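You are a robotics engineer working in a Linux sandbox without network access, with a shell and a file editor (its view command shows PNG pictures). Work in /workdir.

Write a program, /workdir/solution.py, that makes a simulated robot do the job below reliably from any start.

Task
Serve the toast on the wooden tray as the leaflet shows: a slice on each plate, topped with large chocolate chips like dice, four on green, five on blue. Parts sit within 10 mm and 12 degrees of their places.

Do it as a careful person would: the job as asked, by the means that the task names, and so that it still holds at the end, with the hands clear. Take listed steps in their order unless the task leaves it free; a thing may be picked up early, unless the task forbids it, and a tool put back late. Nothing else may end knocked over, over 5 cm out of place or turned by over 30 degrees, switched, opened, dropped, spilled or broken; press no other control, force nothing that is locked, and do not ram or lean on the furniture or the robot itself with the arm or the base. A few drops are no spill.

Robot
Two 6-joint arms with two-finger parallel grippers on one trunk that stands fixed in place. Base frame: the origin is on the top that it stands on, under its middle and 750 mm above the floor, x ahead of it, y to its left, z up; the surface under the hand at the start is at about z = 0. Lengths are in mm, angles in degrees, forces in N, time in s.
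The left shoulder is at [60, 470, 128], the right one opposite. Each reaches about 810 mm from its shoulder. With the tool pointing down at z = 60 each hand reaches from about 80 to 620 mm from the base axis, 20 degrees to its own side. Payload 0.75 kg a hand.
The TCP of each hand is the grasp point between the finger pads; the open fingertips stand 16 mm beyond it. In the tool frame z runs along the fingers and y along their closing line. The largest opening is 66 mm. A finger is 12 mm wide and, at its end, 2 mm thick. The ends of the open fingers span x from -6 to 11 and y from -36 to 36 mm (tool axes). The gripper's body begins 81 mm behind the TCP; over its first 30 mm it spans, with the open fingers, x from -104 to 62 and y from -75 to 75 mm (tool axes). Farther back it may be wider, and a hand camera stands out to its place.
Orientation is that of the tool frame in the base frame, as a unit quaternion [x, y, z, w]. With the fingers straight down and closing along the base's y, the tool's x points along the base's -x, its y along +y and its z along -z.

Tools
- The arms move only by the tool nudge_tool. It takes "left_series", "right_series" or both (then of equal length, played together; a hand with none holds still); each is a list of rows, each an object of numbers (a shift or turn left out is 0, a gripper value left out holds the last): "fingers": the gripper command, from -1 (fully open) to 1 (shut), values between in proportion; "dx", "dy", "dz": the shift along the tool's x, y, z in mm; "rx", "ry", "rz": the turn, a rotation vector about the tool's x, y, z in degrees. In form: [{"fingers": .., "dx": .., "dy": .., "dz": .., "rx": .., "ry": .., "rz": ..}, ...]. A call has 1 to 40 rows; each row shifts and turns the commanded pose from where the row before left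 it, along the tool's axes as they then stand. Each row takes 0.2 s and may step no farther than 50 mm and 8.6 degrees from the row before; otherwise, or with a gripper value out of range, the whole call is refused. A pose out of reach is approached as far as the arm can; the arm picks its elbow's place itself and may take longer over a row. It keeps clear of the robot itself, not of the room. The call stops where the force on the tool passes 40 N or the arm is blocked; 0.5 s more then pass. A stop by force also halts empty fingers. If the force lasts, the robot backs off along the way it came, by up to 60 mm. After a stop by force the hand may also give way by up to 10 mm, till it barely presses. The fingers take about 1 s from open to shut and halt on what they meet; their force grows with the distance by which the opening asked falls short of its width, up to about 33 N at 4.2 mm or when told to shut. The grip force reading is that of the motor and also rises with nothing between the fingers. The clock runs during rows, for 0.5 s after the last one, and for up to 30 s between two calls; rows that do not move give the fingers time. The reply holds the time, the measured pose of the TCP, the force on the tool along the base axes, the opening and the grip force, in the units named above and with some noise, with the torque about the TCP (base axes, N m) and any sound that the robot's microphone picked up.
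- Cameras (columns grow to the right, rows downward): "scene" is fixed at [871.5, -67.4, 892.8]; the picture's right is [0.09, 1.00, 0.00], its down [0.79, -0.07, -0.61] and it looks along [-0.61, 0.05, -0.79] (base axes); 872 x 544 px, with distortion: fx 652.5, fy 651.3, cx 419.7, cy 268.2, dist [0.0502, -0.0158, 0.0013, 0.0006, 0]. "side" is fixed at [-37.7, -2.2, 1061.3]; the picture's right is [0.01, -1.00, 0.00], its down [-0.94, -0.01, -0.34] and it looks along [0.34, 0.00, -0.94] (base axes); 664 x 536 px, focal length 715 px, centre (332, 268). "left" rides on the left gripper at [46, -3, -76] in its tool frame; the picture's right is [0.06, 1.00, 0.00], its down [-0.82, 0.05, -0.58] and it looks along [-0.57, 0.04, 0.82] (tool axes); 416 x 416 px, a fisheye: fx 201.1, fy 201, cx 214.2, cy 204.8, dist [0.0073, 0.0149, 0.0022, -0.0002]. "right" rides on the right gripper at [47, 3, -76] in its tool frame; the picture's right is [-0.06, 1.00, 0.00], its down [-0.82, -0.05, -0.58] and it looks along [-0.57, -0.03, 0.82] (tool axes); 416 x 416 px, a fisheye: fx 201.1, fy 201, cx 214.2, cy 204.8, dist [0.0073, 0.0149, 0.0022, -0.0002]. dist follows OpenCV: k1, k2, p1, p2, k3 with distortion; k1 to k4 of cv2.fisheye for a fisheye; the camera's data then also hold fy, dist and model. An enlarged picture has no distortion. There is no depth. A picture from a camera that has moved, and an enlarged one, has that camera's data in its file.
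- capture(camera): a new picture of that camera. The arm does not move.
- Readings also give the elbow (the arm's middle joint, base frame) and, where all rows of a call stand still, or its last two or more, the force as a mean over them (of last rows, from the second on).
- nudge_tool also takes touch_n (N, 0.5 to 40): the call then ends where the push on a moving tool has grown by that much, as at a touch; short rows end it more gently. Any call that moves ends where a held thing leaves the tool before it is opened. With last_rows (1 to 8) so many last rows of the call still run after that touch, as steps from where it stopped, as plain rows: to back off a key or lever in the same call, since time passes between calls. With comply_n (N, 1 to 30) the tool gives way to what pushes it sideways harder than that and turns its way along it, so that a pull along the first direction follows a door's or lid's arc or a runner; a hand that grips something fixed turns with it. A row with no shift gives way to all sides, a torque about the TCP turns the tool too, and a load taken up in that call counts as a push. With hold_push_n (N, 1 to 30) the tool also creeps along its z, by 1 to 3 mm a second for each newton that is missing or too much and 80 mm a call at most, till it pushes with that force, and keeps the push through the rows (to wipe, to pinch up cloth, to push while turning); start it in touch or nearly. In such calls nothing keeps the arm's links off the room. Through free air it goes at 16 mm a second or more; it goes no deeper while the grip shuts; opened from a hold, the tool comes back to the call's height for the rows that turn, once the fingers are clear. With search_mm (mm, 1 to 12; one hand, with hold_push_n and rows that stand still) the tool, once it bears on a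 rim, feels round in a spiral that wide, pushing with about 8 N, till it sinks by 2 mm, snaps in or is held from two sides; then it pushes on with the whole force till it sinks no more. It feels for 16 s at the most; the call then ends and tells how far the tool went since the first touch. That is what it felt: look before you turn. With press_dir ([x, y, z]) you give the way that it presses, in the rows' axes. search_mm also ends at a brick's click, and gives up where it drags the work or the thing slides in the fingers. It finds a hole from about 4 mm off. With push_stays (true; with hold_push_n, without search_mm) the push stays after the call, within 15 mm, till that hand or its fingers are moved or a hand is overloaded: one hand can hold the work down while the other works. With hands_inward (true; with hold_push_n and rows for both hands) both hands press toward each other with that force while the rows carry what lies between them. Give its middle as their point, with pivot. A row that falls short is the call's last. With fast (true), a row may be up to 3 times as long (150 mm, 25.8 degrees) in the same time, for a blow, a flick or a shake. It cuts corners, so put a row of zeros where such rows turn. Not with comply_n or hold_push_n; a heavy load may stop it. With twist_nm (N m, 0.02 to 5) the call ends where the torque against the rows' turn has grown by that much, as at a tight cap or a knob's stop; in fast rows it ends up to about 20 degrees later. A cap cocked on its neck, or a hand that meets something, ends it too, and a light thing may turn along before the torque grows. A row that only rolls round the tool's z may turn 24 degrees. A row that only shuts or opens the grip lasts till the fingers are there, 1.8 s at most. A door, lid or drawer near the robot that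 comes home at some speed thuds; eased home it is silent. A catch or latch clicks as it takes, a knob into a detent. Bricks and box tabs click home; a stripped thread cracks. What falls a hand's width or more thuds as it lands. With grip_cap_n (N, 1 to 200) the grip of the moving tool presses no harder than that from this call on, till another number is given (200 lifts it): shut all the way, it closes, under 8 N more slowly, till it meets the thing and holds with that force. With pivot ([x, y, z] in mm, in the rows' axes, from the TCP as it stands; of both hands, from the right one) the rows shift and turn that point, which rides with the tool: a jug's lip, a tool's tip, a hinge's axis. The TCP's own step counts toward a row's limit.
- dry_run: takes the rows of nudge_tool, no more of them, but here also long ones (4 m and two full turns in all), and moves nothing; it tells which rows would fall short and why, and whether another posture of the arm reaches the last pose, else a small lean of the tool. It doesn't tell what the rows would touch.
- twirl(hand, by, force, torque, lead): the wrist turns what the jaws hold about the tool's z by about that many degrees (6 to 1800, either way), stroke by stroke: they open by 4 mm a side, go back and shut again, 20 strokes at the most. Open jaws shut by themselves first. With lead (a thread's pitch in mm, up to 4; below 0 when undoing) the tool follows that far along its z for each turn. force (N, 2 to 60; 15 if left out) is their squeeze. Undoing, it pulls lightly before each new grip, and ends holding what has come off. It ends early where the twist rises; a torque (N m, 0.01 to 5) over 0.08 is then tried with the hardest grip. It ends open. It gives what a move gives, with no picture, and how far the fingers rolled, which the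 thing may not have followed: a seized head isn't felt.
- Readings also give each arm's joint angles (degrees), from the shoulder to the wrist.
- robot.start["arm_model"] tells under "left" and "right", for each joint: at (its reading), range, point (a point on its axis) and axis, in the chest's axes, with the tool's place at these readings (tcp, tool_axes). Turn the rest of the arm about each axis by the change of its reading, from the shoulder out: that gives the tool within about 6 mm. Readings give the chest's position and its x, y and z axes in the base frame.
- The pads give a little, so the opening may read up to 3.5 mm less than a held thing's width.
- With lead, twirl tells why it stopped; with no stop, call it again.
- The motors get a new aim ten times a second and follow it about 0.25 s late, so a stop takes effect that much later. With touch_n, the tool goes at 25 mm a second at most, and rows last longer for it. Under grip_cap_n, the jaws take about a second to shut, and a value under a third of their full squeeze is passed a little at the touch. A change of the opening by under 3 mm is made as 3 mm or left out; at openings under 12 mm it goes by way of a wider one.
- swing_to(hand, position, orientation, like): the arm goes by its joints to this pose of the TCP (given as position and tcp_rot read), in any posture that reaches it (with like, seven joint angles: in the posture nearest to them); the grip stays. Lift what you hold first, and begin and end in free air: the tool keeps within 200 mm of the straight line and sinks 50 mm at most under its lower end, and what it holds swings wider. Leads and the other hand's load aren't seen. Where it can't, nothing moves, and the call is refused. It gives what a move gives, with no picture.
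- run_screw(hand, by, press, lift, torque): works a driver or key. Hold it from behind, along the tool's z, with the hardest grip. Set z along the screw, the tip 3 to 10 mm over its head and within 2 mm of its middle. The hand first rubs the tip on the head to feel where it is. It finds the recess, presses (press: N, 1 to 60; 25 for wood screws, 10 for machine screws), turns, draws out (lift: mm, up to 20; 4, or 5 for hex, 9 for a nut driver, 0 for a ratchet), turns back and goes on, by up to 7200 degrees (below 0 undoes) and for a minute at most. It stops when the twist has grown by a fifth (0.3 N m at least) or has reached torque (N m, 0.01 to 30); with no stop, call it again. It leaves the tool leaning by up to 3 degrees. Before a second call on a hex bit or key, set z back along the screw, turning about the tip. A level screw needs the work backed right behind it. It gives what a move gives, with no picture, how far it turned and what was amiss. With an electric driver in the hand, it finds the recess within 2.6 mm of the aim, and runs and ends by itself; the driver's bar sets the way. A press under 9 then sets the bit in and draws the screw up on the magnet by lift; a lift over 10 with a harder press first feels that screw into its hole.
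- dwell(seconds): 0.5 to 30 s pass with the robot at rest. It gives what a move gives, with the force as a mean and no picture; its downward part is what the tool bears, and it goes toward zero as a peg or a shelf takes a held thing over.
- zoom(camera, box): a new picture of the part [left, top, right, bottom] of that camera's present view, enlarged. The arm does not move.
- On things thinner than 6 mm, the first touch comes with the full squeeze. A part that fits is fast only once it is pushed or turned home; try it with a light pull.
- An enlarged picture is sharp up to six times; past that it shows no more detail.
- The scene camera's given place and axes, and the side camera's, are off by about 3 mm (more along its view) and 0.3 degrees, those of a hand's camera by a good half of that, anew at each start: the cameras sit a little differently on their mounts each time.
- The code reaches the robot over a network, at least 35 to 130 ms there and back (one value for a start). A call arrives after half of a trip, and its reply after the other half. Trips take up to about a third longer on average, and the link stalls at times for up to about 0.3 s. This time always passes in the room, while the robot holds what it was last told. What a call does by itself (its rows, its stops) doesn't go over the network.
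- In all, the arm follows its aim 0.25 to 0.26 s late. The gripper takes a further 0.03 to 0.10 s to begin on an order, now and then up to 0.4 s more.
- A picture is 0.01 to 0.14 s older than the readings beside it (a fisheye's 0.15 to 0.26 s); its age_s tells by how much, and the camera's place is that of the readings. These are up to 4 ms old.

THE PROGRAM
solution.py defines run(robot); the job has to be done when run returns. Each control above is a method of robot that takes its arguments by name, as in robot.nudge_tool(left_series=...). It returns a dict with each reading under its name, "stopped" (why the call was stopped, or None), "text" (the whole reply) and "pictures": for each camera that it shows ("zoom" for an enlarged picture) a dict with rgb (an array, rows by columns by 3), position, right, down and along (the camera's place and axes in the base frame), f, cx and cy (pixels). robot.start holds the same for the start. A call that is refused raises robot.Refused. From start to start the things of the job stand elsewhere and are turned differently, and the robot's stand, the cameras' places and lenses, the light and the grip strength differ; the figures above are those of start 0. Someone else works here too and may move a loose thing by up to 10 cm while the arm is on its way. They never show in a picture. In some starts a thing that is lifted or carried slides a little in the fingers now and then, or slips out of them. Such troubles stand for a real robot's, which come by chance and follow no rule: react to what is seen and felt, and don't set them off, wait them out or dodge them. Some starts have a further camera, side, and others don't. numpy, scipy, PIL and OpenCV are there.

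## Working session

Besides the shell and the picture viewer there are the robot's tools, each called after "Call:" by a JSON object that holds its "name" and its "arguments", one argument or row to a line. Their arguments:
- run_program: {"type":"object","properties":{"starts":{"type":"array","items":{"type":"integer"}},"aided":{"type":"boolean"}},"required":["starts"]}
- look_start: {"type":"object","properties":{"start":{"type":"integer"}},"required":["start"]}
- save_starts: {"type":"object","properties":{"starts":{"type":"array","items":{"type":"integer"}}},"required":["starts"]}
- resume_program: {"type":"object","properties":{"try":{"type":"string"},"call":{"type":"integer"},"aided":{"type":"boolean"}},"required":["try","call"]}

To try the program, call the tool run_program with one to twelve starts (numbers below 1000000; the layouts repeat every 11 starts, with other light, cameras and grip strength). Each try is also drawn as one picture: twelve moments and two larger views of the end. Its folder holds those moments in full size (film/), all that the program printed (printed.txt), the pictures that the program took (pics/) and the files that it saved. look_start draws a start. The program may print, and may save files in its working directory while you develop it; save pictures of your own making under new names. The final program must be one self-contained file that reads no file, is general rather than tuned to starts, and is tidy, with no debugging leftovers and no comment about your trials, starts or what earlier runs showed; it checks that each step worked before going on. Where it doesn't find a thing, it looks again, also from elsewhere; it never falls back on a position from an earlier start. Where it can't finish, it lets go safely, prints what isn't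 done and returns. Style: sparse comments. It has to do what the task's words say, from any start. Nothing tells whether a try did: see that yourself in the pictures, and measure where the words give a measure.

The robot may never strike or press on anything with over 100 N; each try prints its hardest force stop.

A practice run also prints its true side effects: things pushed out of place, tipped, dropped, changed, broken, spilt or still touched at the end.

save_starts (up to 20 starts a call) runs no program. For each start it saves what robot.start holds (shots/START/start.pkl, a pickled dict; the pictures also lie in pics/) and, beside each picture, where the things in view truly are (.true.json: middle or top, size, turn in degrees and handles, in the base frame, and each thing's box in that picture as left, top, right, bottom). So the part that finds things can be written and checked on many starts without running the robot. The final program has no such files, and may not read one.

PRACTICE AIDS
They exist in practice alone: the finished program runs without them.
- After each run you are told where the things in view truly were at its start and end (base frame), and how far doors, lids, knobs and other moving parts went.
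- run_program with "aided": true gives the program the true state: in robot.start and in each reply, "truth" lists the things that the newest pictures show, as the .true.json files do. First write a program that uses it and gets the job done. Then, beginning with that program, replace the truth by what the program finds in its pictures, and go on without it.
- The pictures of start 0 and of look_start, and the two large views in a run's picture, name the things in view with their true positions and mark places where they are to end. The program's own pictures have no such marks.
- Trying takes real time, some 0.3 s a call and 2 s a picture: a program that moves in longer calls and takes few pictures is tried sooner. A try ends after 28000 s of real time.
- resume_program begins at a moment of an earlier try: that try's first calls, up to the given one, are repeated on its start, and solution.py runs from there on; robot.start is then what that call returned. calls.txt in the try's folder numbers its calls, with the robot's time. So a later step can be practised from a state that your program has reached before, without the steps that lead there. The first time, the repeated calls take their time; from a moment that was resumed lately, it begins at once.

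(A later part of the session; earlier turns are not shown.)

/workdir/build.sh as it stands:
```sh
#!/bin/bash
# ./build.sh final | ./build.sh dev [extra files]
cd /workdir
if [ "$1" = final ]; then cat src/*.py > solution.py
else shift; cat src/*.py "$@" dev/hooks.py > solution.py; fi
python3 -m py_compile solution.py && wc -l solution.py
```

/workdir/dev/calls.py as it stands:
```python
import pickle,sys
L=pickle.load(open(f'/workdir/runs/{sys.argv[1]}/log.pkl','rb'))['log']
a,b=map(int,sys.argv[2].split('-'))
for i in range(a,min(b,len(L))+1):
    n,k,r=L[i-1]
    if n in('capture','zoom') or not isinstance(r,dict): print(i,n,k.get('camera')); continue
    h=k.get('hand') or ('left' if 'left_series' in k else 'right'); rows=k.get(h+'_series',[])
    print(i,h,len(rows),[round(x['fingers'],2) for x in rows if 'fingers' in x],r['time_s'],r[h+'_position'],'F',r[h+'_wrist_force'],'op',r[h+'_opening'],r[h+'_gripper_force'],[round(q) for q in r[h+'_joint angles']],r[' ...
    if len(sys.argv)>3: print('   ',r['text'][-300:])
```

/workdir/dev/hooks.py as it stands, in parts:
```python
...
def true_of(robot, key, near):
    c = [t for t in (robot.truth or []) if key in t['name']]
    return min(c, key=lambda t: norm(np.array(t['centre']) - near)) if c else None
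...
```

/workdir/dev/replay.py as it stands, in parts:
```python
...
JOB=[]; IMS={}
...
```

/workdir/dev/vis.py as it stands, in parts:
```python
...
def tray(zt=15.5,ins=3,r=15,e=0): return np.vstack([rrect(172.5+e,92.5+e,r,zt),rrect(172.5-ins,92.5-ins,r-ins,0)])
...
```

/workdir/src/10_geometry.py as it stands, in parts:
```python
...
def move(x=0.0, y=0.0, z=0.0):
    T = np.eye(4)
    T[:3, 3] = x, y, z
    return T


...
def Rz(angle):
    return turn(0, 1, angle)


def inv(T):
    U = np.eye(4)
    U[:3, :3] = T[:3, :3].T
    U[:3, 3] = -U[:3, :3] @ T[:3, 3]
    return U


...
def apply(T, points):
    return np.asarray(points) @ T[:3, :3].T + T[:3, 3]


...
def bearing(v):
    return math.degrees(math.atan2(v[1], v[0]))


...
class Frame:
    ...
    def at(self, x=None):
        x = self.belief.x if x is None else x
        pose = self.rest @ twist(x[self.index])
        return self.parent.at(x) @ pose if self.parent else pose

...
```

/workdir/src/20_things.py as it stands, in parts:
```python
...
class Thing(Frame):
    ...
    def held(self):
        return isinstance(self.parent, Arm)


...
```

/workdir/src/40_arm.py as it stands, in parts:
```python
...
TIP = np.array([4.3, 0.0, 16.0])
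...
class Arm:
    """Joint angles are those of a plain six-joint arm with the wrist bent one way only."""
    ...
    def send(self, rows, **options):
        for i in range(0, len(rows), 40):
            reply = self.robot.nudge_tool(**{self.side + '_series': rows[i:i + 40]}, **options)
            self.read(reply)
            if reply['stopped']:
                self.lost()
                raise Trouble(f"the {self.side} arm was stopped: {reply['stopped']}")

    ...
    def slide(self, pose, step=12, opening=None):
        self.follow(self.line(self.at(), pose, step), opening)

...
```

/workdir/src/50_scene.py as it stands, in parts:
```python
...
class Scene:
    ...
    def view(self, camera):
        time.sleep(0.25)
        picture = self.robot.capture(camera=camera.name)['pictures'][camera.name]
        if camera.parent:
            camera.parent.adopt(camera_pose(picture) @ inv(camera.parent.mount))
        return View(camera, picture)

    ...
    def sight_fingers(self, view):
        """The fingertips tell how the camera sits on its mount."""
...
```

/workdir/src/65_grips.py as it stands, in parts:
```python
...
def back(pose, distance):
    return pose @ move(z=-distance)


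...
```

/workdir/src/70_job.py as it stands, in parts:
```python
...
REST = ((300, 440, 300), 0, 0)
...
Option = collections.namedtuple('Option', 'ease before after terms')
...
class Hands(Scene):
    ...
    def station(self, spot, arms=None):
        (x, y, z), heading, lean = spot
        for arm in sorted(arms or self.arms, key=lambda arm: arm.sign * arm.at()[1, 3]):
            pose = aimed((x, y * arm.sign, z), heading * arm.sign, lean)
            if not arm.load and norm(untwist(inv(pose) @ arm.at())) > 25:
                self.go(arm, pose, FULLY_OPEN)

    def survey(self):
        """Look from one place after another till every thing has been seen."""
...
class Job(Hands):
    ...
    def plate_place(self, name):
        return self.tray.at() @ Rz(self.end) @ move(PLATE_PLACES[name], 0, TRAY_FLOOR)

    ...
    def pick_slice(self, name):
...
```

View /workdir/pics/m.png

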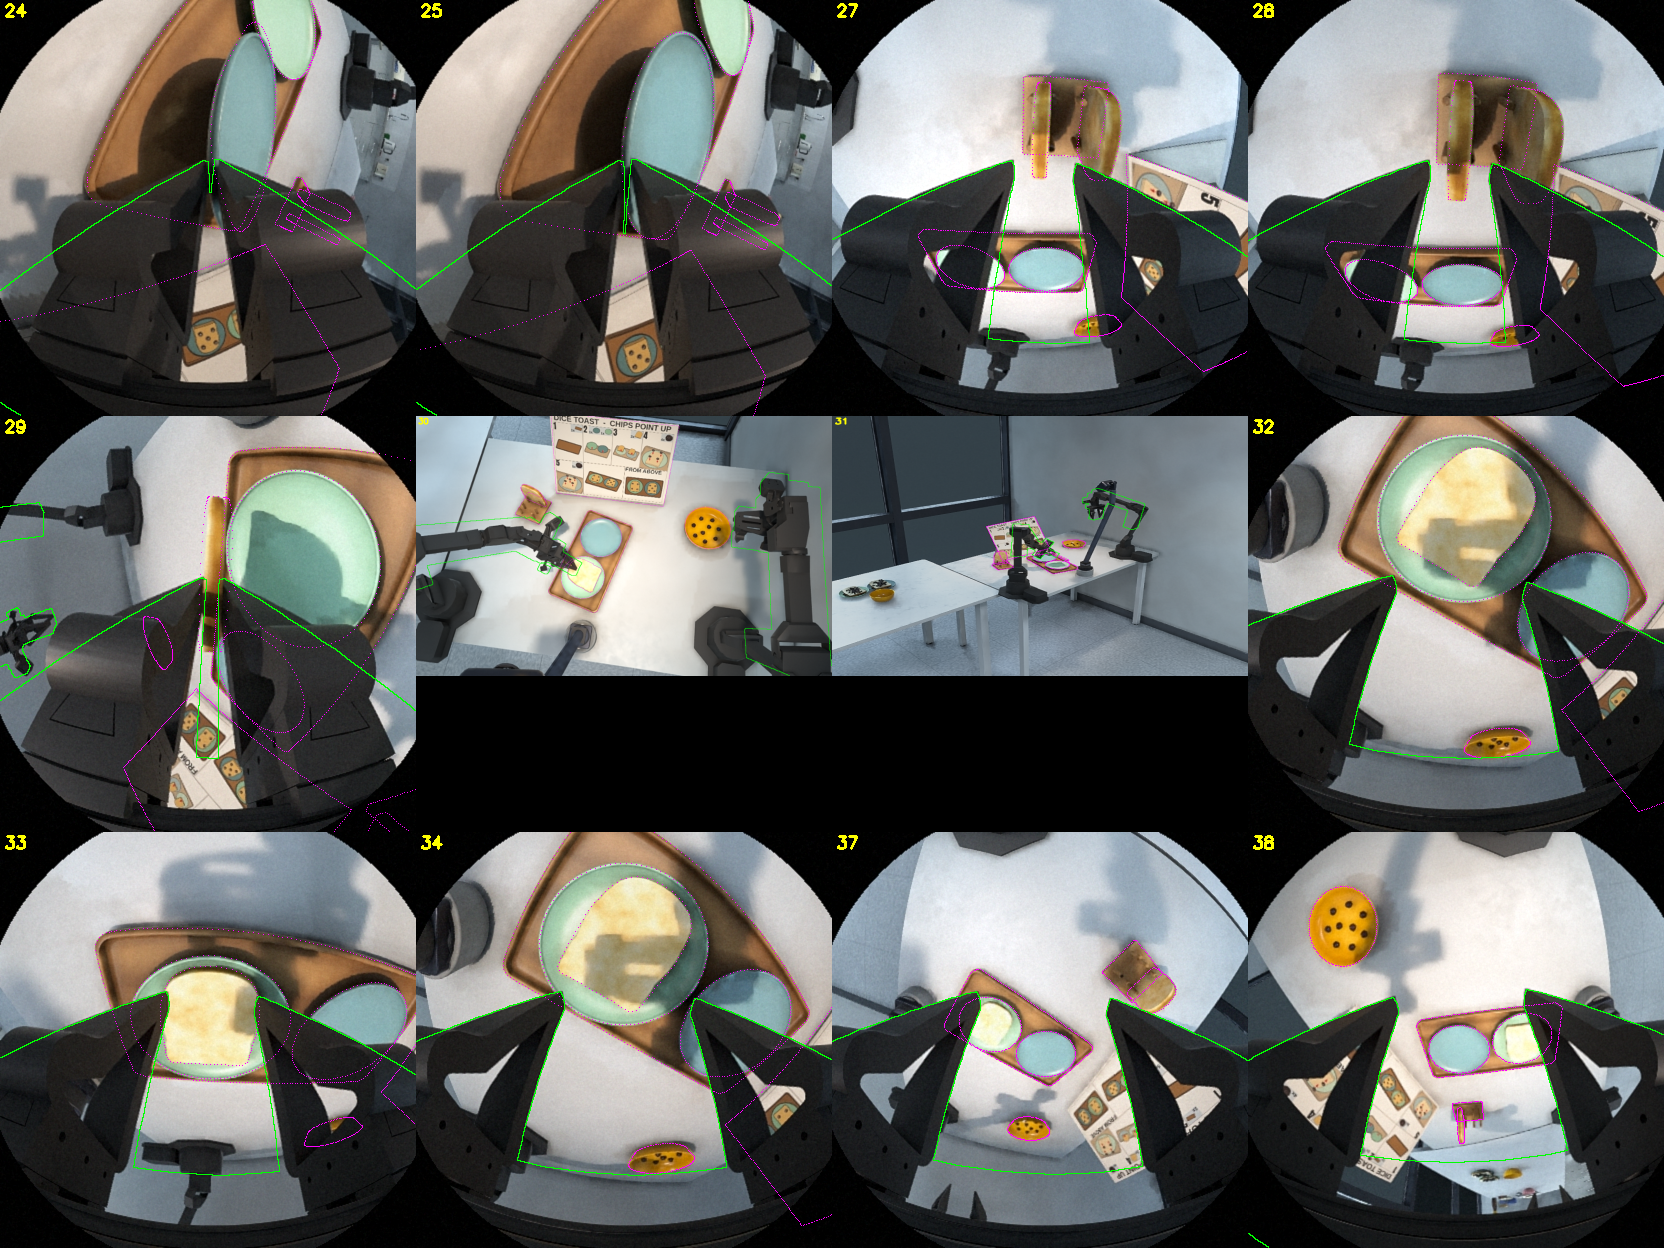

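```bash
cd /workdir && python3 dev/calls.py 015_start1 160-529 | grep -A2 -F '[1.0]' | cut -c1-150; python3 dev/calls.py 015_start1 279-290 | cut -c1-150;  python3 dev/replay.py 015_start1 86,90,95,96,97,98,102,107 dev/talk.py 2>&1 | tail -1
```

```text
169 left 2 [1.0] 319.7 [403.0, 335.4, 114.3] F [-0.8, -0.2, 3.5] op 9.9 7.3 [13, 3, 0, 110, 18, 64, 93] 
170 left 11 [] 322.4 [401.3, 334.5, 172.7] F [1.1, 0.7, -3.0] op 9.9 5.5 [13, 0, 0, 103, 17, 75, 96] 
171 left 40 [] 331.4 [292.6, 98.4, 245.0] F [5.6, -4.7, 2.2] op 9.9 5.5 [43, 25, 0, 61, 38, 110, 139] 
--
207 left 2 [1.0] 410.9 [353.8, 349.0, 110.1] F [0.2, -0.1, 2.0] op 9.9 19.2 [4, -5, 0, 125, 36, 63, 74] 
208 left 11 [] 413.7 [352.2, 348.3, 168.4] F [0.4, -0.6, -2.7] op 9.5 5.1 [3, -10, 0, 118, 33, 73, 81] 
209 left 40 [] 422.7 [269.4, -50.2, 197.2] F [5.2, -6.5, 0.8] op 9.5 4.6 [53, 39, 0, 49, 48, 89, 148] 
--
249 right 2 [1.0] 503.5 [283.2, -138.8, 16.7] F [4.0, -0.2, 17.0] op 4.2 30.9 [37, 19, 0, 120, 60, 50, -32] 
250 right 10 [] 506.1 [271.8, -143.6, 53.7] F [0.4, 0.5, -2.9] op 2.3 30.6 [38, 13, 0, 119, 52, 54, -22] 
251 capture right
--
285 right 2 [1.0] 568.9 [479.0, -226.1, 26.9] F [0.0, 1.4, 4.0] op 13.7 4.9 [38, 24, 0, 100, -31, 42, 73] 
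286 right 7 [] 570.2 [479.0, -226.2, 53.1] F [0.5, 0.2, -1.7] op 0.0 0.1 [38, 22, 0, 99, -29, 46, 70] stopped in row 4 (right hand): the held thing le
287 left 3 [] 571.4 [301.4, 434.5, 298.8] F [-0.9, 0.6, 0.2] op 65.7 0.1 [7, -21, 0, 98, 2, 102, 7] 
--
314 right 2 [1.0] 619.8 [509.8, -238.9, 27.3] F [-1.6, -0.7, 3.1] op 13.7 5.8 [35, 27, 0, 96, -29, 43, 68] 
315 right 7 [] 621.8 [510.4, -240.7, 72.3] F [-0.1, 0.0, -2.5] op 13.7 5.5 [35, 23, 0, 92, -27, 50, 64] 
316 right 30 [] 628.5 [308.6, 121.4, 95.8] F [-2.4, -6.1, -0.9] op 13.7 6.2 [69, 46, 0, 46, -7, 63, 12] 
--
335 right 2 [1.0] 653.9 [480.0, -227.7, 27.0] F [-0.5, -0.4, 1.8] op 0.0 7.6 [38, 24, 0, 100, -31, 42, 73] stopped in row 2 (right hand): the held thi
336 left 3 [] 655.1 [300.5, 436.1, 296.1] F [-0.3, -0.4, 0.5] op 65.7 0.0 [8, -21, 0, 98, 1, 103, 8] 
337 right 3 [] 656.3 [480.1, -228.8, 27.2] F [-1.3, -0.7, -0.3] op 0.0 24.7 [38, 24, 0, 100, -31, 42, 73] 
--
382 right 2 [1.0] 743.1 [489.0, -232.5, 25.8] F [-0.9, -1.3, 0.6] op 14.8 3.9 [37, 25, 0, 99, -30, 42, 71] 
383 right 7 [] 745.1 [488.3, -234.3, 67.9] F [-0.2, 0.4, -2.0] op 14.8 3.6 [37, 21, 0, 96, -27, 49, 66] 
384 right 27 [] 751.1 [294.9, 77.1, 97.5] F [-1.3, -5.5, -1.0] op 14.8 3.4 [71, 36, 0, 65, -15, 57, 32] 
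--
400 right 2 [1.0] 774.5 [488.5, -268.9, 26.9] F [-0.8, -0.2, 2.5] op 14.1 6.7 [35, 24, 0, 100, -33, 47, 84] 
401 right 7 [] 776.5 [489.1, -270.9, 69.1] F [0.5, -0.3, -1.7] op 14.1 7.0 [35, 21, 0, 97, -30, 54, 80] 
402 right 34 [] 784.0 [253.6, 129.9, 96.5] F [-0.9, -5.8, -0.1] op 14.1 6.8 [75, 44, 0, 51, -10, 61, 18] 
--
424 right 2 [1.0] 812.4 [529.6, -294.3, 23.3] F [0.5, 0.1, 3.2] op 14.8 8.0 [22, 28, 0, 91, -5, 48, 9] 
425 right 7 [] 814.4 [529.4, -295.4, 65.8] F [-0.4, 0.1, -2.2] op 14.8 8.0 [22, 25, 0, 88, -4, 55, 8] 
426 right 34 [] 821.9 [252.4, 85.3, 94.2] F [-0.1, -0.2, 0.7] op 14.4 7.0 [72, 42, 0, 52, -3, 73, -2] 
--
444 right 2 [1.0] 850.7 [564.8, -275.6, 20.8] F [0.0, 0.0, 0.4] op 15.6 5.2 [22, 44, 0, 63, -4, 73, -111] 
445 right 7 [] 852.7 [566.0, -275.3, 67.0] F [0.9, 0.5, -2.5] op 15.6 5.2 [23, 42, 0, 58, -4, 80, -111] 
446 right 32 [] 859.7 [264.4, -57.3, 95.2] F [2.2, 4.6, -0.7] op 15.6 4.8 [65, 22, 0, 85, -4, 72, -113] 
--
462 right 2 [1.0] 889.7 [543.2, -246.6, 21.0] F [1.5, 0.4, 1.9] op 16.3 6.5 [26, 41, 0, 67, -4, 71, -137] 
463 right 7 [] 891.7 [542.3, -247.3, 64.9] F [0.6, 0.2, -2.3] op 16.3 5.8 [26, 39, 0, 63, -4, 77, -138] 
464 right 24 [] 897.2 [292.2, -39.5, 94.7] F [2.7, 4.5, 0.3] op 16.3 6.1 [63, 28, 0, 76, -4, 75, -130] 
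--
483 right 2 [1.0] 931.2 [571.1, -236.8, 19.7] F [-0.9, -0.3, 2.4] op 14.8 3.9 [26, 49, 0, 53, -4, 77, -138] 
484 right 7 [] 933.2 [570.1, -237.4, 64.2] F [1.0, -0.2, -2.0] op 14.8 3.4 [26, 47, 0, 48, -4, 84, -138] 
485 right 24 [] 938.7 [289.2, -84.5, 95.1] F [3.2, 5.2, -0.2] op 14.8 3.9 [61, 20, 0, 88, -4, 70, -118] 
--
500 right 2 [1.0] 968.3 [506.2, -205.3, 21.1] F [2.4, 1.3, 4.9] op 16.3 6.4 [32, 38, 0, 72, -4, 68, -132] 
501 right 7 [] 970.2 [504.9, -206.3, 65.2] F [-0.4, 0.2, -2.4] op 16.3 6.4 [32, 36, 0, 69, -4, 75, -132] 
502 right 24 [] 975.7 [239.5, -30.4, 91.7] F [1.7, 4.9, 0.4] op 16.3 6.9 [69, 25, 0, 81, -4, 72, -124] 
--
518 right 2 [1.0] 1005.4 [546.8, -204.8, 20.7] F [-1.3, -0.2, 0.5] op 15.6 5.7 [30, 47, 0, 56, -4, 76, -119] 
519 right 7 [] 1007.4 [547.1, -206.7, 63.2] F [0.6, 0.0, -2.7] op 15.6 6.1 [30, 45, 0, 52, -4, 82, -119] 
520 right 25 [] 1013.0 [234.3, -76.7, 94.7] F [1.2, 4.7, -0.4] op 15.6 5.7 [68, 17, 0, 93, -3, 69, -111] 
279 capture right
280 right 5 [] 563.2 [480.7, -224.7, 47.7] F [0.9, 1.2, 0.2] op 24.7 0.0 [39, 23, 0, 99, -30, 46, 72] 
281 right 2 [] 564.2 [480.4, -227.5, 39.6] F [0.7, 1.4, 1.3] op 24.7 0.0 [38, 23, 0, 99, -30, 44, 71] 
282 right 2 [] 565.2 [478.9, -226.7, 39.1] F [4.0, 3.0, -1.1] op 24.7 0.1 [38, 23, 0, 100, -30, 44, 71] 
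283 right 2 [] 566.2 [478.9, -226.9, 33.9] F [-0.6, -0.2, 1.1] op 24.7 0.1 [38, 24, 0, 100, -31, 44, 72] 
284 right 2 [] 567.1 [479.3, -226.2, 29.1] F [0.5, 0.1, 1.8] op 24.7 0.1 [38, 24, 0, 100, -31, 43, 73] 
285 right 2 [1.0] 568.9 [479.0, -226.1, 26.9] F [0.0, 1.4, 4.0] op 13.7 4.9 [38, 24, 0, 100, -31, 42, 73] 
286 right 7 [] 570.2 [479.0, -226.2, 53.1] F [0.5, 0.2, -1.7] op 0.0 0.1 [38, 22, 0, 99, -29, 46, 70] stopped in row 4 (right hand): the held thing le
287 left 3 [] 571.4 [301.4, 434.5, 298.8] F [-0.9, 0.6, 0.2] op 65.7 0.1 [7, -21, 0, 98, 2, 102, 7] 
288 right 3 [] 572.6 [479.1, -226.6, 53.2] F [-0.4, 0.0, 0.0] op 0.0 0.0 [38, 22, 0, 99, -29, 46, 70] 
289 right 2 [0.64] 573.7 [479.2, -226.6, 53.2] F [-0.3, -0.2, 1.5] op 12.2 0.0 [38, 22, 0, 99, -29, 46, 70] 
290 right 6 [] 575.7 [466.6, -225.0, 79.4] F [3.1, 3.0, -0.6] op 12.2 0.1 [40, 18, 0, 99, -28, 50, 69] 
calls 529 pics 139 time 1031.6
```

View /workdir/pics/m.png

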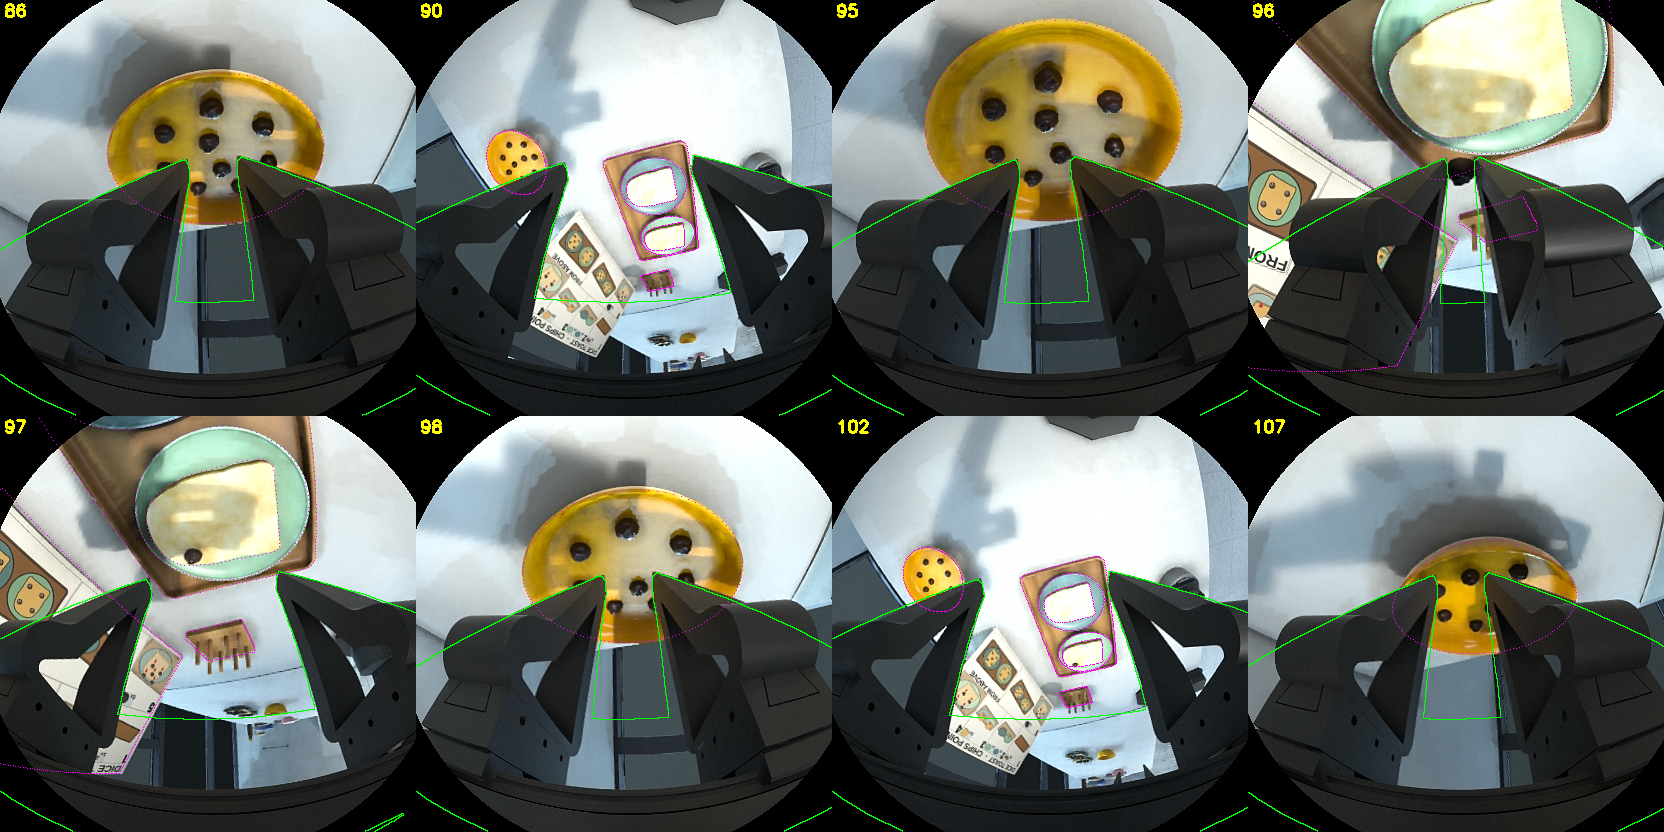

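```bash
cd /workdir
cat > /tmp/x.py <<'EOF'
_l=Scene.look
def look(s,cam):
    r=_l(s,cam)
    for n,p in s.plates.items():
        if p.held() and cam.parent:
            arm=p.parent; t=true_of(s.robot,n,np.zeros(3)); tr=true_of(s.robot,'tray',np.zeros(3))
            if not t or not tr: continue
            off=np.r_[s.tray.at()[:2,3]-tr['centre'][:2],0]
            F=move(*apply(arm.at(),TIP))@Rz(bearing(arm.at()[:,2])); E=inv(F)@p.at()
            print(s.robot.n,n,'camside',round((inv(F)@arm.at())[1,0]),'est',apply(E,[0,0,9.5]),np.degrees(E[:2,2]),'true',apply(inv(F),t['centre']+off),t['tilt'],t['foot_top_z'],arm.opening)
            s.H=(n,arm)
    if getattr(s,'F',None) is not None:
        n=s.H[0]; t=true_of(s.robot,n,np.zeros(3)); tr=true_of(s.robot,'tray',np.zeros(3)); off=np.r_[s.tray.at()[:2,3]-tr['centre'][:2],0]
        print('     landed',apply(inv(s.F),t['centre']+off),'goal',apply(inv(s.F)@s.plate_place(n),[0,0,9.5]),'F',s.FF); s.F=None
    return r
Scene.look=look
_f=Arm.fingers
def fingers(a,o,*k):
    if isinstance(a.load,Plate): JOB[0].F=move(*apply(a.at(),TIP))@Rz(bearing(a.at()[:,2])); JOB[0].FF=a.robot.last[a.side+'_wrist_force']
    _f(a,o,*k)
Arm.fingers=fingers
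EOF
cp /tmp/x.py dev/xplate.py
for s in 1 5 8; do python3 dev/replay.py 015_start$s 1 dev/xplate.py 2>&1 | grep -E "camside|landed"; done
cat > dev/x4.py <<'EOF'


def run(robot):
    job = Job(robot)
    for arm in job.arms:
        job.sight_fingers(job.view(arm.camera))
    job.survey()
    job.station(REST)
    job.end = max((0, 180), key=job.end_merit)
    least = {281: 7, 269: 6, 245: 5}[round(true_of(robot, 'tray', np.zeros(3))['centre'][0])]
    def pinch(arm, *a):
        for o in np.arange(12, least - .1, -1):
            arm.fingers(18, 200); arm.fingers(o)
            a = (arm.opening, robot.last['left_gripper_force'])
            arm.send([{'dx': 0.0}] * 8)
            print(o, a, arm.opening, robot.last['left_gripper_force'])
        arm.fingers(30); arm.slide(back(arm.at(), 50))
        raise Trouble
    job.pinch = pinch
    try: job.pick_slice('green')
    except Trouble: pass
EOF
./build.sh dev dev/x4.py
```

```text
13 green camside -1 est [ 63.5  -2.6 -16.3] [12.6 -0.9] true [ 61.1  -0.8 -15.3] 14 [12.0, 81.0] 3.0
16 green camside -1 est [ 63.7  -1.2 -19.4] [14.2  0.5] true [ 60.8  -1.3 -18.2] 16 [17.0, 95.0] 3.0
17 green camside -1 est [ 66.5  -2.6 -19.1] [12.4  0.8] true [ 60.9  -1.4 -16. ] 15 [-11.0, 62.0] 3.0
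     landed [63.4 -1.2 -5.3] goal [70.3 -1.5 -6.2] F [-1.5, 1.2, 4.1]
29 green camside 1 est [ 62.8   1.4 -17.9] [15.5 -0.8] true [ 59.1   0.4 -17.8] 16 [18.0, 79.0] 3.0
32 green camside 1 est [ 64.7   2.9 -20.9] [16.4  0.3] true [ 60.8   2.2 -18.5] 17 [19.0, 82.0] 3.0
33 green camside 1 est [ 67.6   1.6 -20.1] [12.6  0.3] true [ 61.8   1.4 -16.7] 14 [-4.0, 54.0] 3.0
     landed [62.7  0.8 -7.7] goal [69.3  3.5 -8.8] F [0.8, 1.3, 3.7]
37 green camside -1 est [ 61.3   2.  -10.9] [8.2 0.8] true [ 63.2  -0.3 -12. ] 9 [31.0, 83.0] 2.3
40 green camside -1 est [ 62.3   1.5 -12.1] [8.5 0.5] true [ 62.9   0.2 -13.2] 10 [28.0, 82.0] 1.9
41 green camside -1 est [ 62.4   0.8 -12.5] [8.7 0. ] true [ 62.8  -0.3 -12.8] 10 [1.0, 57.0] 1.9
     landed [64.5 -0.9 -5.1] goal [64.  -2.6 -6.2] F [0.8, 0.2, 4.0]
45 blue camside 1 est [ 62.3  -2.4 -14.8] [11.7 -0.8] true [ 62.8  -2.4 -15.5] 13 [22.0, 79.0] 2.7
48 blue camside 1 est [ 62.6  -1.9 -16.7] [12.5 -0.4] true [ 61.8  -1.2 -15.7] 14 [18.0, 78.0] 2.7
49 blue camside 1 est [ 65.9  -0.9 -18.6] [10.9 -1.5] true [ 61.1  -1.8 -15.3] 13 [-5.0, 53.0] 2.7
     landed [62.7 -1.5 -8.3] goal [69.5 -0.8 -9.3] F [0.6, -0.8, 4.0]
53 blue camside -1 est [ 62.6  -1.3 -16. ] [15.3  0.1] true [ 59.1  -0.7 -17.1] 16 [17.0, 85.0] 3.0
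56 blue camside -1 est [ 63.5  -2.2 -17.1] [15.4 -0.2] true [ 59.8  -1.3 -16.1] 16 [16.0, 85.0] 3.0
57 blue camside -1 est [ 65.7  -2.3 -16. ] [12.7 -0.2] true [ 60.4  -0.3 -14.5] 13 [-7.0, 56.0] 3.0
     landed [62.  -1.1 -3.9] goal [65.9 -5.6 -4.9] F [-0.8, 1.1, 4.0]
77 blue camside 1 est [ 62.8  -5.4 -15.2] [10.9 -0.4] true [ 64.2  -5.9 -16.6] 11 [3.0, 62.0] 2.3
80 blue camside 1 est [ 66.   -3.9 -15.3] [8.8 0.8] true [ 67.5  -3.7 -16.7] 10 [24.0, 78.0] 2.3
81 blue camside 1 est [ 65.9  -3.6 -15.2] [8.7 0.7] true [ 68.1  -3.5 -16.1] 10 [-2.0, 52.0] 2.3
     landed [68.5 -4.3 -7.1] goal [67.6 -2.9 -8.2] F [1.4, 0.4, 3.3]
13 green camside -1 est [ 60.8   1.9 -15.6] [16.4  0.5] true [ 58.6   1.3 -17.9] 16 [15.0, 75.0] 3.2
16 green camside -1 est [ 61.9  -1.2 -20.3] [18.   0.1] true [ 58.1   1.4 -22.1] 19 [13.0, 79.0] 3.2
17 green camside -1 est [ 63.2  -0.5 -15.4] [11.4  0.1] true [ 62.    0.3 -16. ] 13 [-2.0, 50.0] 3.4
     landed [62.7  0.4 -5. ] goal [66.9 -3.  -5.4] F [1.3, 1.1, 5.3]
21 blue camside 1 est [ 61.9   0.5 -19.1] [18.3 -0.2] true [ 60.1  -0.7 -19.6] 18 [1.0, 84.0] 3.2
24 blue camside 1 est [ 59.5   6.  -20.4] [21.6 -0.3] true [ 58.4  -0.2 -24. ] 20 [-5.0, 85.0] 3.2
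25 blue camside 1 est [ 61.9  -0.6 -12.2] [ 9.1 -0.2] true [ 61.3   0.5 -12.3] 10 [-5.0, 49.0] 3.9
     landed [63.1  0.1 -5.2] goal [63.8  2.6 -5.9] F [2.5, 0.5, 4.5]
13 green camside 1 est [ 61.3   2.2 -16.3] [16.4  1.7] true [ 56.9  -1.7 -19.3] 17 [13.0, 78.0] 2.8
16 green camside 1 est [ 61.    5.  -18.9] [18.6 -0.1] true [ 57.8   1.2 -19.7] 19 [12.0, 81.0] 2.8
17 green camside 1 est [ 64.3   3.3 -14.6] [10.1 -0.1] true [ 60.5   1.3 -13.3] 12 [-3.0, 49.0] 3.1
     landed [62.5  1.8 -5.3] goal [65.   6.7 -6. ] F [-1.5, -0.1, 3.9]
21 blue camside -1 est [ 59.7  -0.3 -20.4] [19.8  0. ] true [ 58.9  -0.8 -22.3] 20 [4.0, 80.0] 2.8
24 blue camside -1 est [ 57.3  -2.6 -21.2] [22.6 -2. ] true [ 56.6  -1.  -24.1] 22 [-1.0, 83.0] 2.8
25 blue camside -1 est [ 63.3  -2.7 -14.8] [ 9.8 -1. ] true [ 60.7  -2.3 -12.4] 11 [-4.0, 50.0] 3.5
     landed [61.1 -1.8 -5.8] goal [63.9 -4.4 -6.8] F [-1.1, 0.0, 4.7]
37 green camside -1 est [ 62.3   1.5 -16.4] [11.4  0.9] true [ 64.8   0.7 -19.2] 13 [-2.0, 59.0] 1.4
40 green camside -1 est [ 64.7   1.3 -18.7] [11.7  1. ] true [ 65.    0.4 -20.8] 14 [52.0, 117.0] 1.4
41 green camside -1 est [ 64.7   1.4 -18.7] [11.7  1.1] true [ 65.    0.4 -20.8] 14 [52.0, 117.0] 1.4
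44 green camside -1 est [ 64.6   1.5 -18.7] [11.8  1.1] true [ 64.9   0.4 -20.7] 14 [52.0, 117.0] 1.4
45 green camside -1 est [ 64.6   1.4 -18.7] [11.8  1.1] true [ 64.9   0.4 -20.8] 14 [52.0, 117.0] 1.4
48 green camside -1 est [ 64.6   1.5 -18.7] [11.9  1.1] true [ 64.8   0.4 -20.8] 14 [52.0, 117.0] 1.4
49 green camside -1 est [ 64.6   1.5 -18.7] [11.9  1.1] true [ 64.8   0.3 -20.8] 14 [52.0, 117.0] 1.4
52 green camside -1 est [ 64.6   1.5 -18.8] [11.9  1.1] true [ 64.8   0.3 -20.8] 14 [52.0, 117.0] 1.4
53 green camside -1 est [ 64.6   1.5 -18.8] [11.9  1.1] true [ 64.8   0.2 -20.8] 14 [52.0, 117.0] 1.4
56 green camside -1 est [ 64.6   1.5 -18.8] [11.9  1.1] true [ 64.8   0.2 -20.9] 14 [52.0, 117.0] 1.4
57 green camside -1 est [ 64.6   1.5 -18.8] [11.9  1.1] true [ 64.8   0.2 -20.9] 14 [52.0, 117.0] 1.4
1657 solution.py
```

Call:
{"name": "run_program", "arguments": {
  "starts": [1,5,8],
  "aided": true
}}

```text
start 1: the program ran to its end; ended at 95 s after 36 calls; force stops 0; side effects: dt toast0 is still touched; picture: runs/016_start1/film.png
truly, at the start (base frame, mm): wooden tray middle [281.0, 12.0, 9.0], turned 83.0 degrees; green plate middle [158.0, 305.0, 10.0], turned 86.0 degrees; toast slice middle [351.0, 328.0, 67.0], turned -94.0 degrees; large chocolate chip middle [567.0, -281.0, 10.0], turned -52.0 degrees; large chocolate chip middle [578.0, -242.0, 10.0], turned -5.0 degrees; large chocolate chip middle [553.0, -209.0, 10.0], turned 42.0 degrees; large chocolate chip middle [512.0, -208.0, 10.0], turned 89.0 degrees; blue plate middle [148.0, -307.0, 10.0], turned -19.0 degrees; toast slice middle [403.0, 325.0, 67.0], turned -94.0 degrees; large chocolate chip middle [486.0, -239.0, 10.0], turned 136.0 degrees;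 large chocolate chip middle [494.0, -279.0, 10.0], turned -177.0 degrees; large chocolate chip middle [530.0, -298.0, 10.0], turned -130.0 degrees; large chocolate chip middle [548.0, -251.0, 10.0], turned -83.0 degrees; large chocolate chip middle [514.0, -251.0, 10.0], turned -36.0 degrees; leaflet middle [569.0, 142.0, 133.0], turned -92.0 degrees; wooden toast stand middle [377.0, 327.0, 28.0], turned -94.0 degrees
truly, at the end (base frame, mm): wooden tray middle [281.0, 12.0, 9.0], turned 83.0 degrees; green plate middle [158.0, 305.0, 10.0], turned 86.0 degrees; toast slice middle [351.0, 329.0, 67.0], turned -93.0 degrees; large chocolate chip middle [567.0, -281.0, 10.0], turned -52.0 degrees; large chocolate chip middle [578.0, -242.0, 10.0], turned -5.0 degrees; large chocolate chip middle [553.0, -209.0, 10.0], turned 42.0 degrees; large chocolate chip middle [512.0, -208.0, 10.0], turned 89.0 degrees; blue plate middle [148.0, -307.0, 10.0], turned -19.0 degrees; toast slice middle [403.0, 325.0, 67.0], turned -94.0 degrees; large chocolate chip middle [486.0, -239.0, 10.0], turned 136.0 degrees; large chocolate chip middle [494.0, -279.0, 10.0], turned -177.0 degrees; large chocolate chip middle [530.0, -298.0, 10.0], turned -130.0 degrees; large chocolate chip middle [548.0, -251.0, 10.0], turned -83.0 degrees; large chocolate chip middle [514.0, -251.0, 10.0], turned -36.0 degrees; wooden toast stand middle [377.0, 327.0, 28.0], turned -94.0 degrees; leaflet middle [569.0, 142.0, 133.0], turned -92.0 degrees
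12.0 (12.5, 1.2) 12.5 1.4
11.0 (9.9, 7.9) 11.4 2.1
STOPPED 36 stopped in row 2 (left hand): the held thing left the tool; the commanded pose is now the measured one
calls 36 pics 12 time 94.7

start 5: the program ran to its end; ended at 38 s after 18 calls; force stops 0; side effects: none; picture: runs/016_start5/film.png
truly, at the start (base frame, mm): wooden tray middle [269.0, 9.0, 9.0], turned -15.0 degrees; green plate middle [179.0, 287.0, 10.0], turned -48.0 degrees; toast slice middle [413.0, 270.0, 67.0], turned -106.0 degrees; large chocolate chip middle [448.0, -435.0, 10.0], turned -90.0 degrees; large chocolate chip middle [481.0, -411.0, 10.0], turned -43.0 degrees; large chocolate chip middle [482.0, -370.0, 10.0], turned 4.0 degrees; large chocolate chip middle [451.0, -344.0, 10.0], turned 51.0 degrees; blue plate middle [166.0, -261.0, 10.0], turned 12.0 degrees; toast slice middle [463.0, 256.0, 67.0], turned -106.0 degrees; large chocolate chip middle [411.0, -351.0, 10.0], turned 98.0 degrees; large chocolate chip middle [392.0, -387.0, 10.0], turned 145.0 degrees; large chocolate chip middle [408.0, -424.0, 10.0], turned -168.0 degrees; large chocolate chip middle [452.0, -400.0, 10.0], turned -121.0 degrees; large chocolate chip middle [425.0, -379.0, 10.0], turned -74.0 degrees; wooden toast stand middle [438.0, 263.0, 28.0], turned -106.0 degrees; wide yellow dish middle [439.0, -389.0, 16.0], turned -90.0 degrees
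truly, at the end (base frame, mm): wooden tray middle [269.0, 9.0, 9.0], turned -15.0 degrees; green plate middle [179.0, 287.0, 10.0], turned -48.0 degrees; toast slice middle [413.0, 270.0, 67.0], turned -106.0 degrees; large chocolate chip middle [448.0, -435.0, 10.0], turned -90.0 degrees; large chocolate chip middle [481.0, -411.0, 10.0], turned -43.0 degrees; large chocolate chip middle [482.0, -370.0, 10.0], turned 4.0 degrees; large chocolate chip middle [451.0, -344.0, 10.0], turned 51.0 degrees; blue plate middle [166.0, -261.0, 10.0], turned 12.0 degrees; toast slice middle [463.0, 256.0, 67.0], turned -106.0 degrees; large chocolate chip middle [411.0, -351.0, 10.0], turned 98.0 degrees; large chocolate chip middle [392.0, -387.0, 10.0], turned 145.0 degrees; large chocolate chip middle [408.0, -424.0, 10.0], turned -168.0 degrees; large chocolate chip middle [452.0, -400.0, 10.0], turned -121.0 degrees; large chocolate chip middle [425.0, -379.0, 10.0], turned -74.0 degrees; wide yellow dish middle [439.0, -389.0, 16.0], turned -90.0 degrees; wooden toast stand middle [438.0, 263.0, 28.0], turned -106.0 degrees
calls 18 pics 10 time 37.8

start 8: the program ran to its end; ended at 94 s after 33 calls; force stops 0; side effects: dt toast1 is still touched; picture: runs/016_start8/film.png
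truly, at the start (base frame, mm): wooden tray middle [245.0, 0.0, 9.0], turned -90.0 degrees; green plate middle [18.0, 178.0, 10.0], turned -17.0 degrees; toast slice middle [334.0, 283.0, 67.0], turned -94.0 degrees; large chocolate chip middle [378.0, -335.0, 10.0], turned -81.0 degrees; large chocolate chip middle [407.0, -305.0, 10.0], turned -34.0 degrees; large chocolate chip middle [402.0, -265.0, 10.0], turned 13.0 degrees; large chocolate chip middle [367.0, -244.0, 10.0], turned 60.0 degrees; blue plate middle [123.0, -274.0, 10.0], turned 179.0 degrees; toast slice middle [386.0, 280.0, 67.0], turned -94.0 degrees; large chocolate chip middle [329.0, -257.0, 10.0], turned 107.0 degrees; large chocolate chip middle [316.0, -296.0, 10.0], turned 154.0 degrees; large chocolate chip middle [338.0, -330.0, 10.0], turned -159.0 degrees; large chocolate chip middle [377.0, -299.0, 10.0], turned -112.0 degrees; large chocolate chip middle [347.0, -282.0, 10.0], turned -65.0 degrees; wide yellow dish middle [362.0, -290.0, 16.0], turned -81.0 degrees; leaflet middle [572.0, 28.0, 133.0], turned -90.0 degrees
truly, at the end (base frame, mm): wooden tray middle [245.0, 0.0, 9.0], turned -90.0 degrees; green plate middle [18.0, 178.0, 10.0], turned -17.0 degrees; toast slice middle [334.0, 283.0, 67.0], turned -94.0 degrees; large chocolate chip middle [378.0, -335.0, 10.0], turned -81.0 degrees; large chocolate chip middle [407.0, -305.0, 10.0], turned -34.0 degrees; large chocolate chip middle [402.0, -265.0, 10.0], turned 13.0 degrees; large chocolate chip middle [367.0, -244.0, 10.0], turned 60.0 degrees; blue plate middle [123.0, -274.0, 10.0], turned 179.0 degrees; toast slice middle [385.0, 279.0, 67.0], turned -94.0 degrees; large chocolate chip middle [329.0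, -257.0, 10.0], turned 107.0 degrees; large chocolate chip middle [316.0, -296.0, 10.0], turned 154.0 degrees; large chocolate chip middle [338.0, -330.0, 10.0], turned -159.0 degrees; large chocolate chip middle [377.0, -299.0, 10.0], turned -112.0 degrees; large chocolate chip middle [347.0, -282.0, 10.0], turned -65.0 degrees; wooden toast stand middle [360.0, 281.0, 28.0], turned -94.0 degrees; wide yellow dish middle [362.0, -290.0, 16.0], turned -81.0 degrees
12.0 (12.2, 0.9) 12.2 1.4
11.0 (9.8, 8.0) 11.2 2.1
STOPPED 33 stopped in row 2 (left hand): the held thing left the tool; the commanded pose is now the measured one
calls 33 pics 12 time 94.2
```

```bash
cd /workdir && python3 dev/calls.py 016_start1 28-36 | cut -c1-200; python3 - <<'EOF'
import pickle
for r in ('015_start1','015_start5','015_start8'):
    L=pickle.load(open(f'/workdir/runs/{r}/log.pkl','rb'))['log']; last={}; out=[]
    for i,(n,k,d) in enumerate(L):
        if n=='nudge_tool':
            h='left' if 'left_series' in k else 'right'; rows=k[h+'_series']
            if len(rows)==2 and 'fingers' in rows[0] and 'dx' not in rows[0]:
                nxt=[x[2] for x in L[i+1:] if x[0]=='nudge_tool'][:1]
                out.append(f"{last.get(h)}>{33*(1-rows[0]['fingers']):.0f}: {d[h+'_opening']}/{d[h+'_gripper_force']} {d['time_s']-t:.1f}s then {nxt and nxt[0][h+'_opening']}")
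            last[h]=d[h+'_opening']; t=d['time_s']
    print(' | '.join(out[:22]))
EOF
```

```text
28 left 2 [] 81.9 [350.1, 329.3, 116.8] F [0.5, -0.5, -2.0] op 30.0 0.0 [25, -4, 0, 116, 2, 66, 111] 
29 left 2 [0.45] 83.1 [350.1, 329.9, 117.6] F [1.9, -0.2, -2.0] op 17.9 0.0 [25, -4, 0, 116, 2, 66, 111] 
30 left 2 [np.float64(0.64)] 84.3 [350.2, 329.7, 117.7] F [0.7, 0.0, 0.2] op 12.5 1.2 [25, -4, 0, 116, 2, 66, 112] 
31 left 8 [] 86.5 [350.2, 329.7, 117.7] F [2.2, -0.9, -0.3] op 12.5 1.4 [25, -4, 0, 116, 2, 66, 112] 
32 left 2 [0.45] 87.6 [350.1, 329.1, 117.7] F [0.0, 0.1, -1.6] op 18.2 0.0 [25, -4, 0, 116, 2, 66, 111] 
33 left 2 [np.float64(0.67)] 89.5 [350.1, 329.7, 118.1] F [1.0, -0.2, 0.5] op 9.9 7.9 [25, -4, 0, 116, 2, 66, 112] 
34 left 8 [] 91.7 [350.3, 329.5, 118.1] F [-0.1, -0.4, 0.5] op 11.4 2.1 [25, -4, 0, 116, 2, 66, 111] 
35 left 2 [0.45] 92.8 [349.9, 329.6, 118.1] F [-0.3, 0.3, -2.3] op 18.2 0.0 [25, -4, 0, 116, 2, 66, 111] 
36 left 2 [np.float64(0.7)] 94.7 [349.9, 329.3, 118.1] F [-1.1, -0.4, -0.4] op 9.5 24.6 [25, -4, 0, 116, 2, 66, 111] stopped in row 2 (left hand): the held thing left the tool; the commanded pose is n
17.5>0: 4.9/31.3 1.1s then 3.0 | 3.8>13: 12.9/0.4 1.2s then 12.9 | 12.9>25: 24.7/0.1 1.2s then 24.7 | 17.5>0: 4.9/31.2 1.2s then 3.0 | 3.8>13: 12.9/0.7 2.0s then 12.9 | 17.5>0: 3.0/30.8 1.4s then 2.3 | 2.7>13: 12.5/0.1 2.0s then 12.5 | 16.7>0: 3.8/31.5 1.3s then 2.7 | 3.0>13: 12.9/0.3 1.2s then 12.9 | 16.7>0: 4.9/31.0 1.1s then 3.0 | 4.2>13: 12.9/0.0 1.2s then 12.9 | 30.0>0: 9.9/7.3 2.2s then 9.9 | 9.9>22: 21.7/0.1 1.2s then 65.7 | 21.7>66: 65.7/0.1 1.7s then 65.7 | 30.0>0: 9.9/19.2 2.1s then 9.5 | 9.5>22: 22.4/0.0 1.2s then 65.7 | 22.4>66: 65.7/0.1 1.6s then 65.7 | 14.4>0: 4.2/30.9 1.2s then 2.3 | 2.7>13: 12.5/0.0 1.2s then 12.5 | 24.7>0: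 13.7/4.9 1.8s then 0.0 | 0.0>12: 12.2/0.0 1.1s then 12.2 | 26.6>0: 13.7/5.8 1.7s then 13.7
16.9>0: 5.2/31.8 1.2s then 3.2 | 4.5>13: 13.5/0.0 2.1s then 13.5 | 17.2>0: 5.6/31.9 1.4s then 3.2 | 4.7>13: 12.7/0.0 1.2s then 12.7 | 29.9>0: 9.7/19.2 2.2s then 6.3 | 6.3>22: 22.3/0.0 1.2s then 65.7 | 22.3>66: 65.7/0.0 1.7s then 65.7
16.8>0: 4.5/33.3 1.2s then 2.8 | 3.8>13: 12.9/0.3 2.0s then 12.9 | 16.8>0: 5.6/32.4 1.2s then 2.8 | 4.5>13: 13.3/0.0 1.2s then 13.3 | 30.1>0: 8.4/6.1 3.0s then 8.4 | 8.4>22: 22.4/0.0 1.2s then 66.1 | 22.4>66: 66.1/0.0 1.6s then 66.1 | 13.6>0: 2.8/33.0 1.2s then 1.4
```

```bash
cd /workdir && cat > dev/x4.py <<'EOF'


def run(robot):
    job = Job(robot)
    for arm in job.arms:
        job.sight_fingers(job.view(arm.camera))
    job.survey()
    job.station(REST)
    cap, rows = {281: (5, 1), 269: (5, 10), 245: (3, 10), 255: (3, 1)}[round(true_of(robot, 'tray', np.zeros(3))['centre'][0])]
    job.slice_places = lambda arm, *a: [Option(1, arm.at(), None, None)]
    def pinch(arm, *a):
        for k in range(12):
            t = robot.t
            arm.send([{'fingers': 1}] + [{'dx': 0.0}] * (rows + (k % 4 if rows == 1 else 0)), grip_cap_n=cap)
            out = [f'{robot.t - t:.1f}s']
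            for _ in range(5):
                out.append(f"{arm.opening}/{robot.last['left_gripper_force']}")
                arm.send([{'dx': 0.0}])
            print(*out)
            arm.fingers(20 + 0.9 * k)
        arm.fingers(30); arm.slide(back(arm.at(), 50))
        raise Trouble
    job.pinch = pinch
    print(cap, rows)
    try: job.pick_slice('green')
    except Trouble as e: print(e)
EOF
./build.sh dev dev/x4.py
```

```text
1662 solution.py
```

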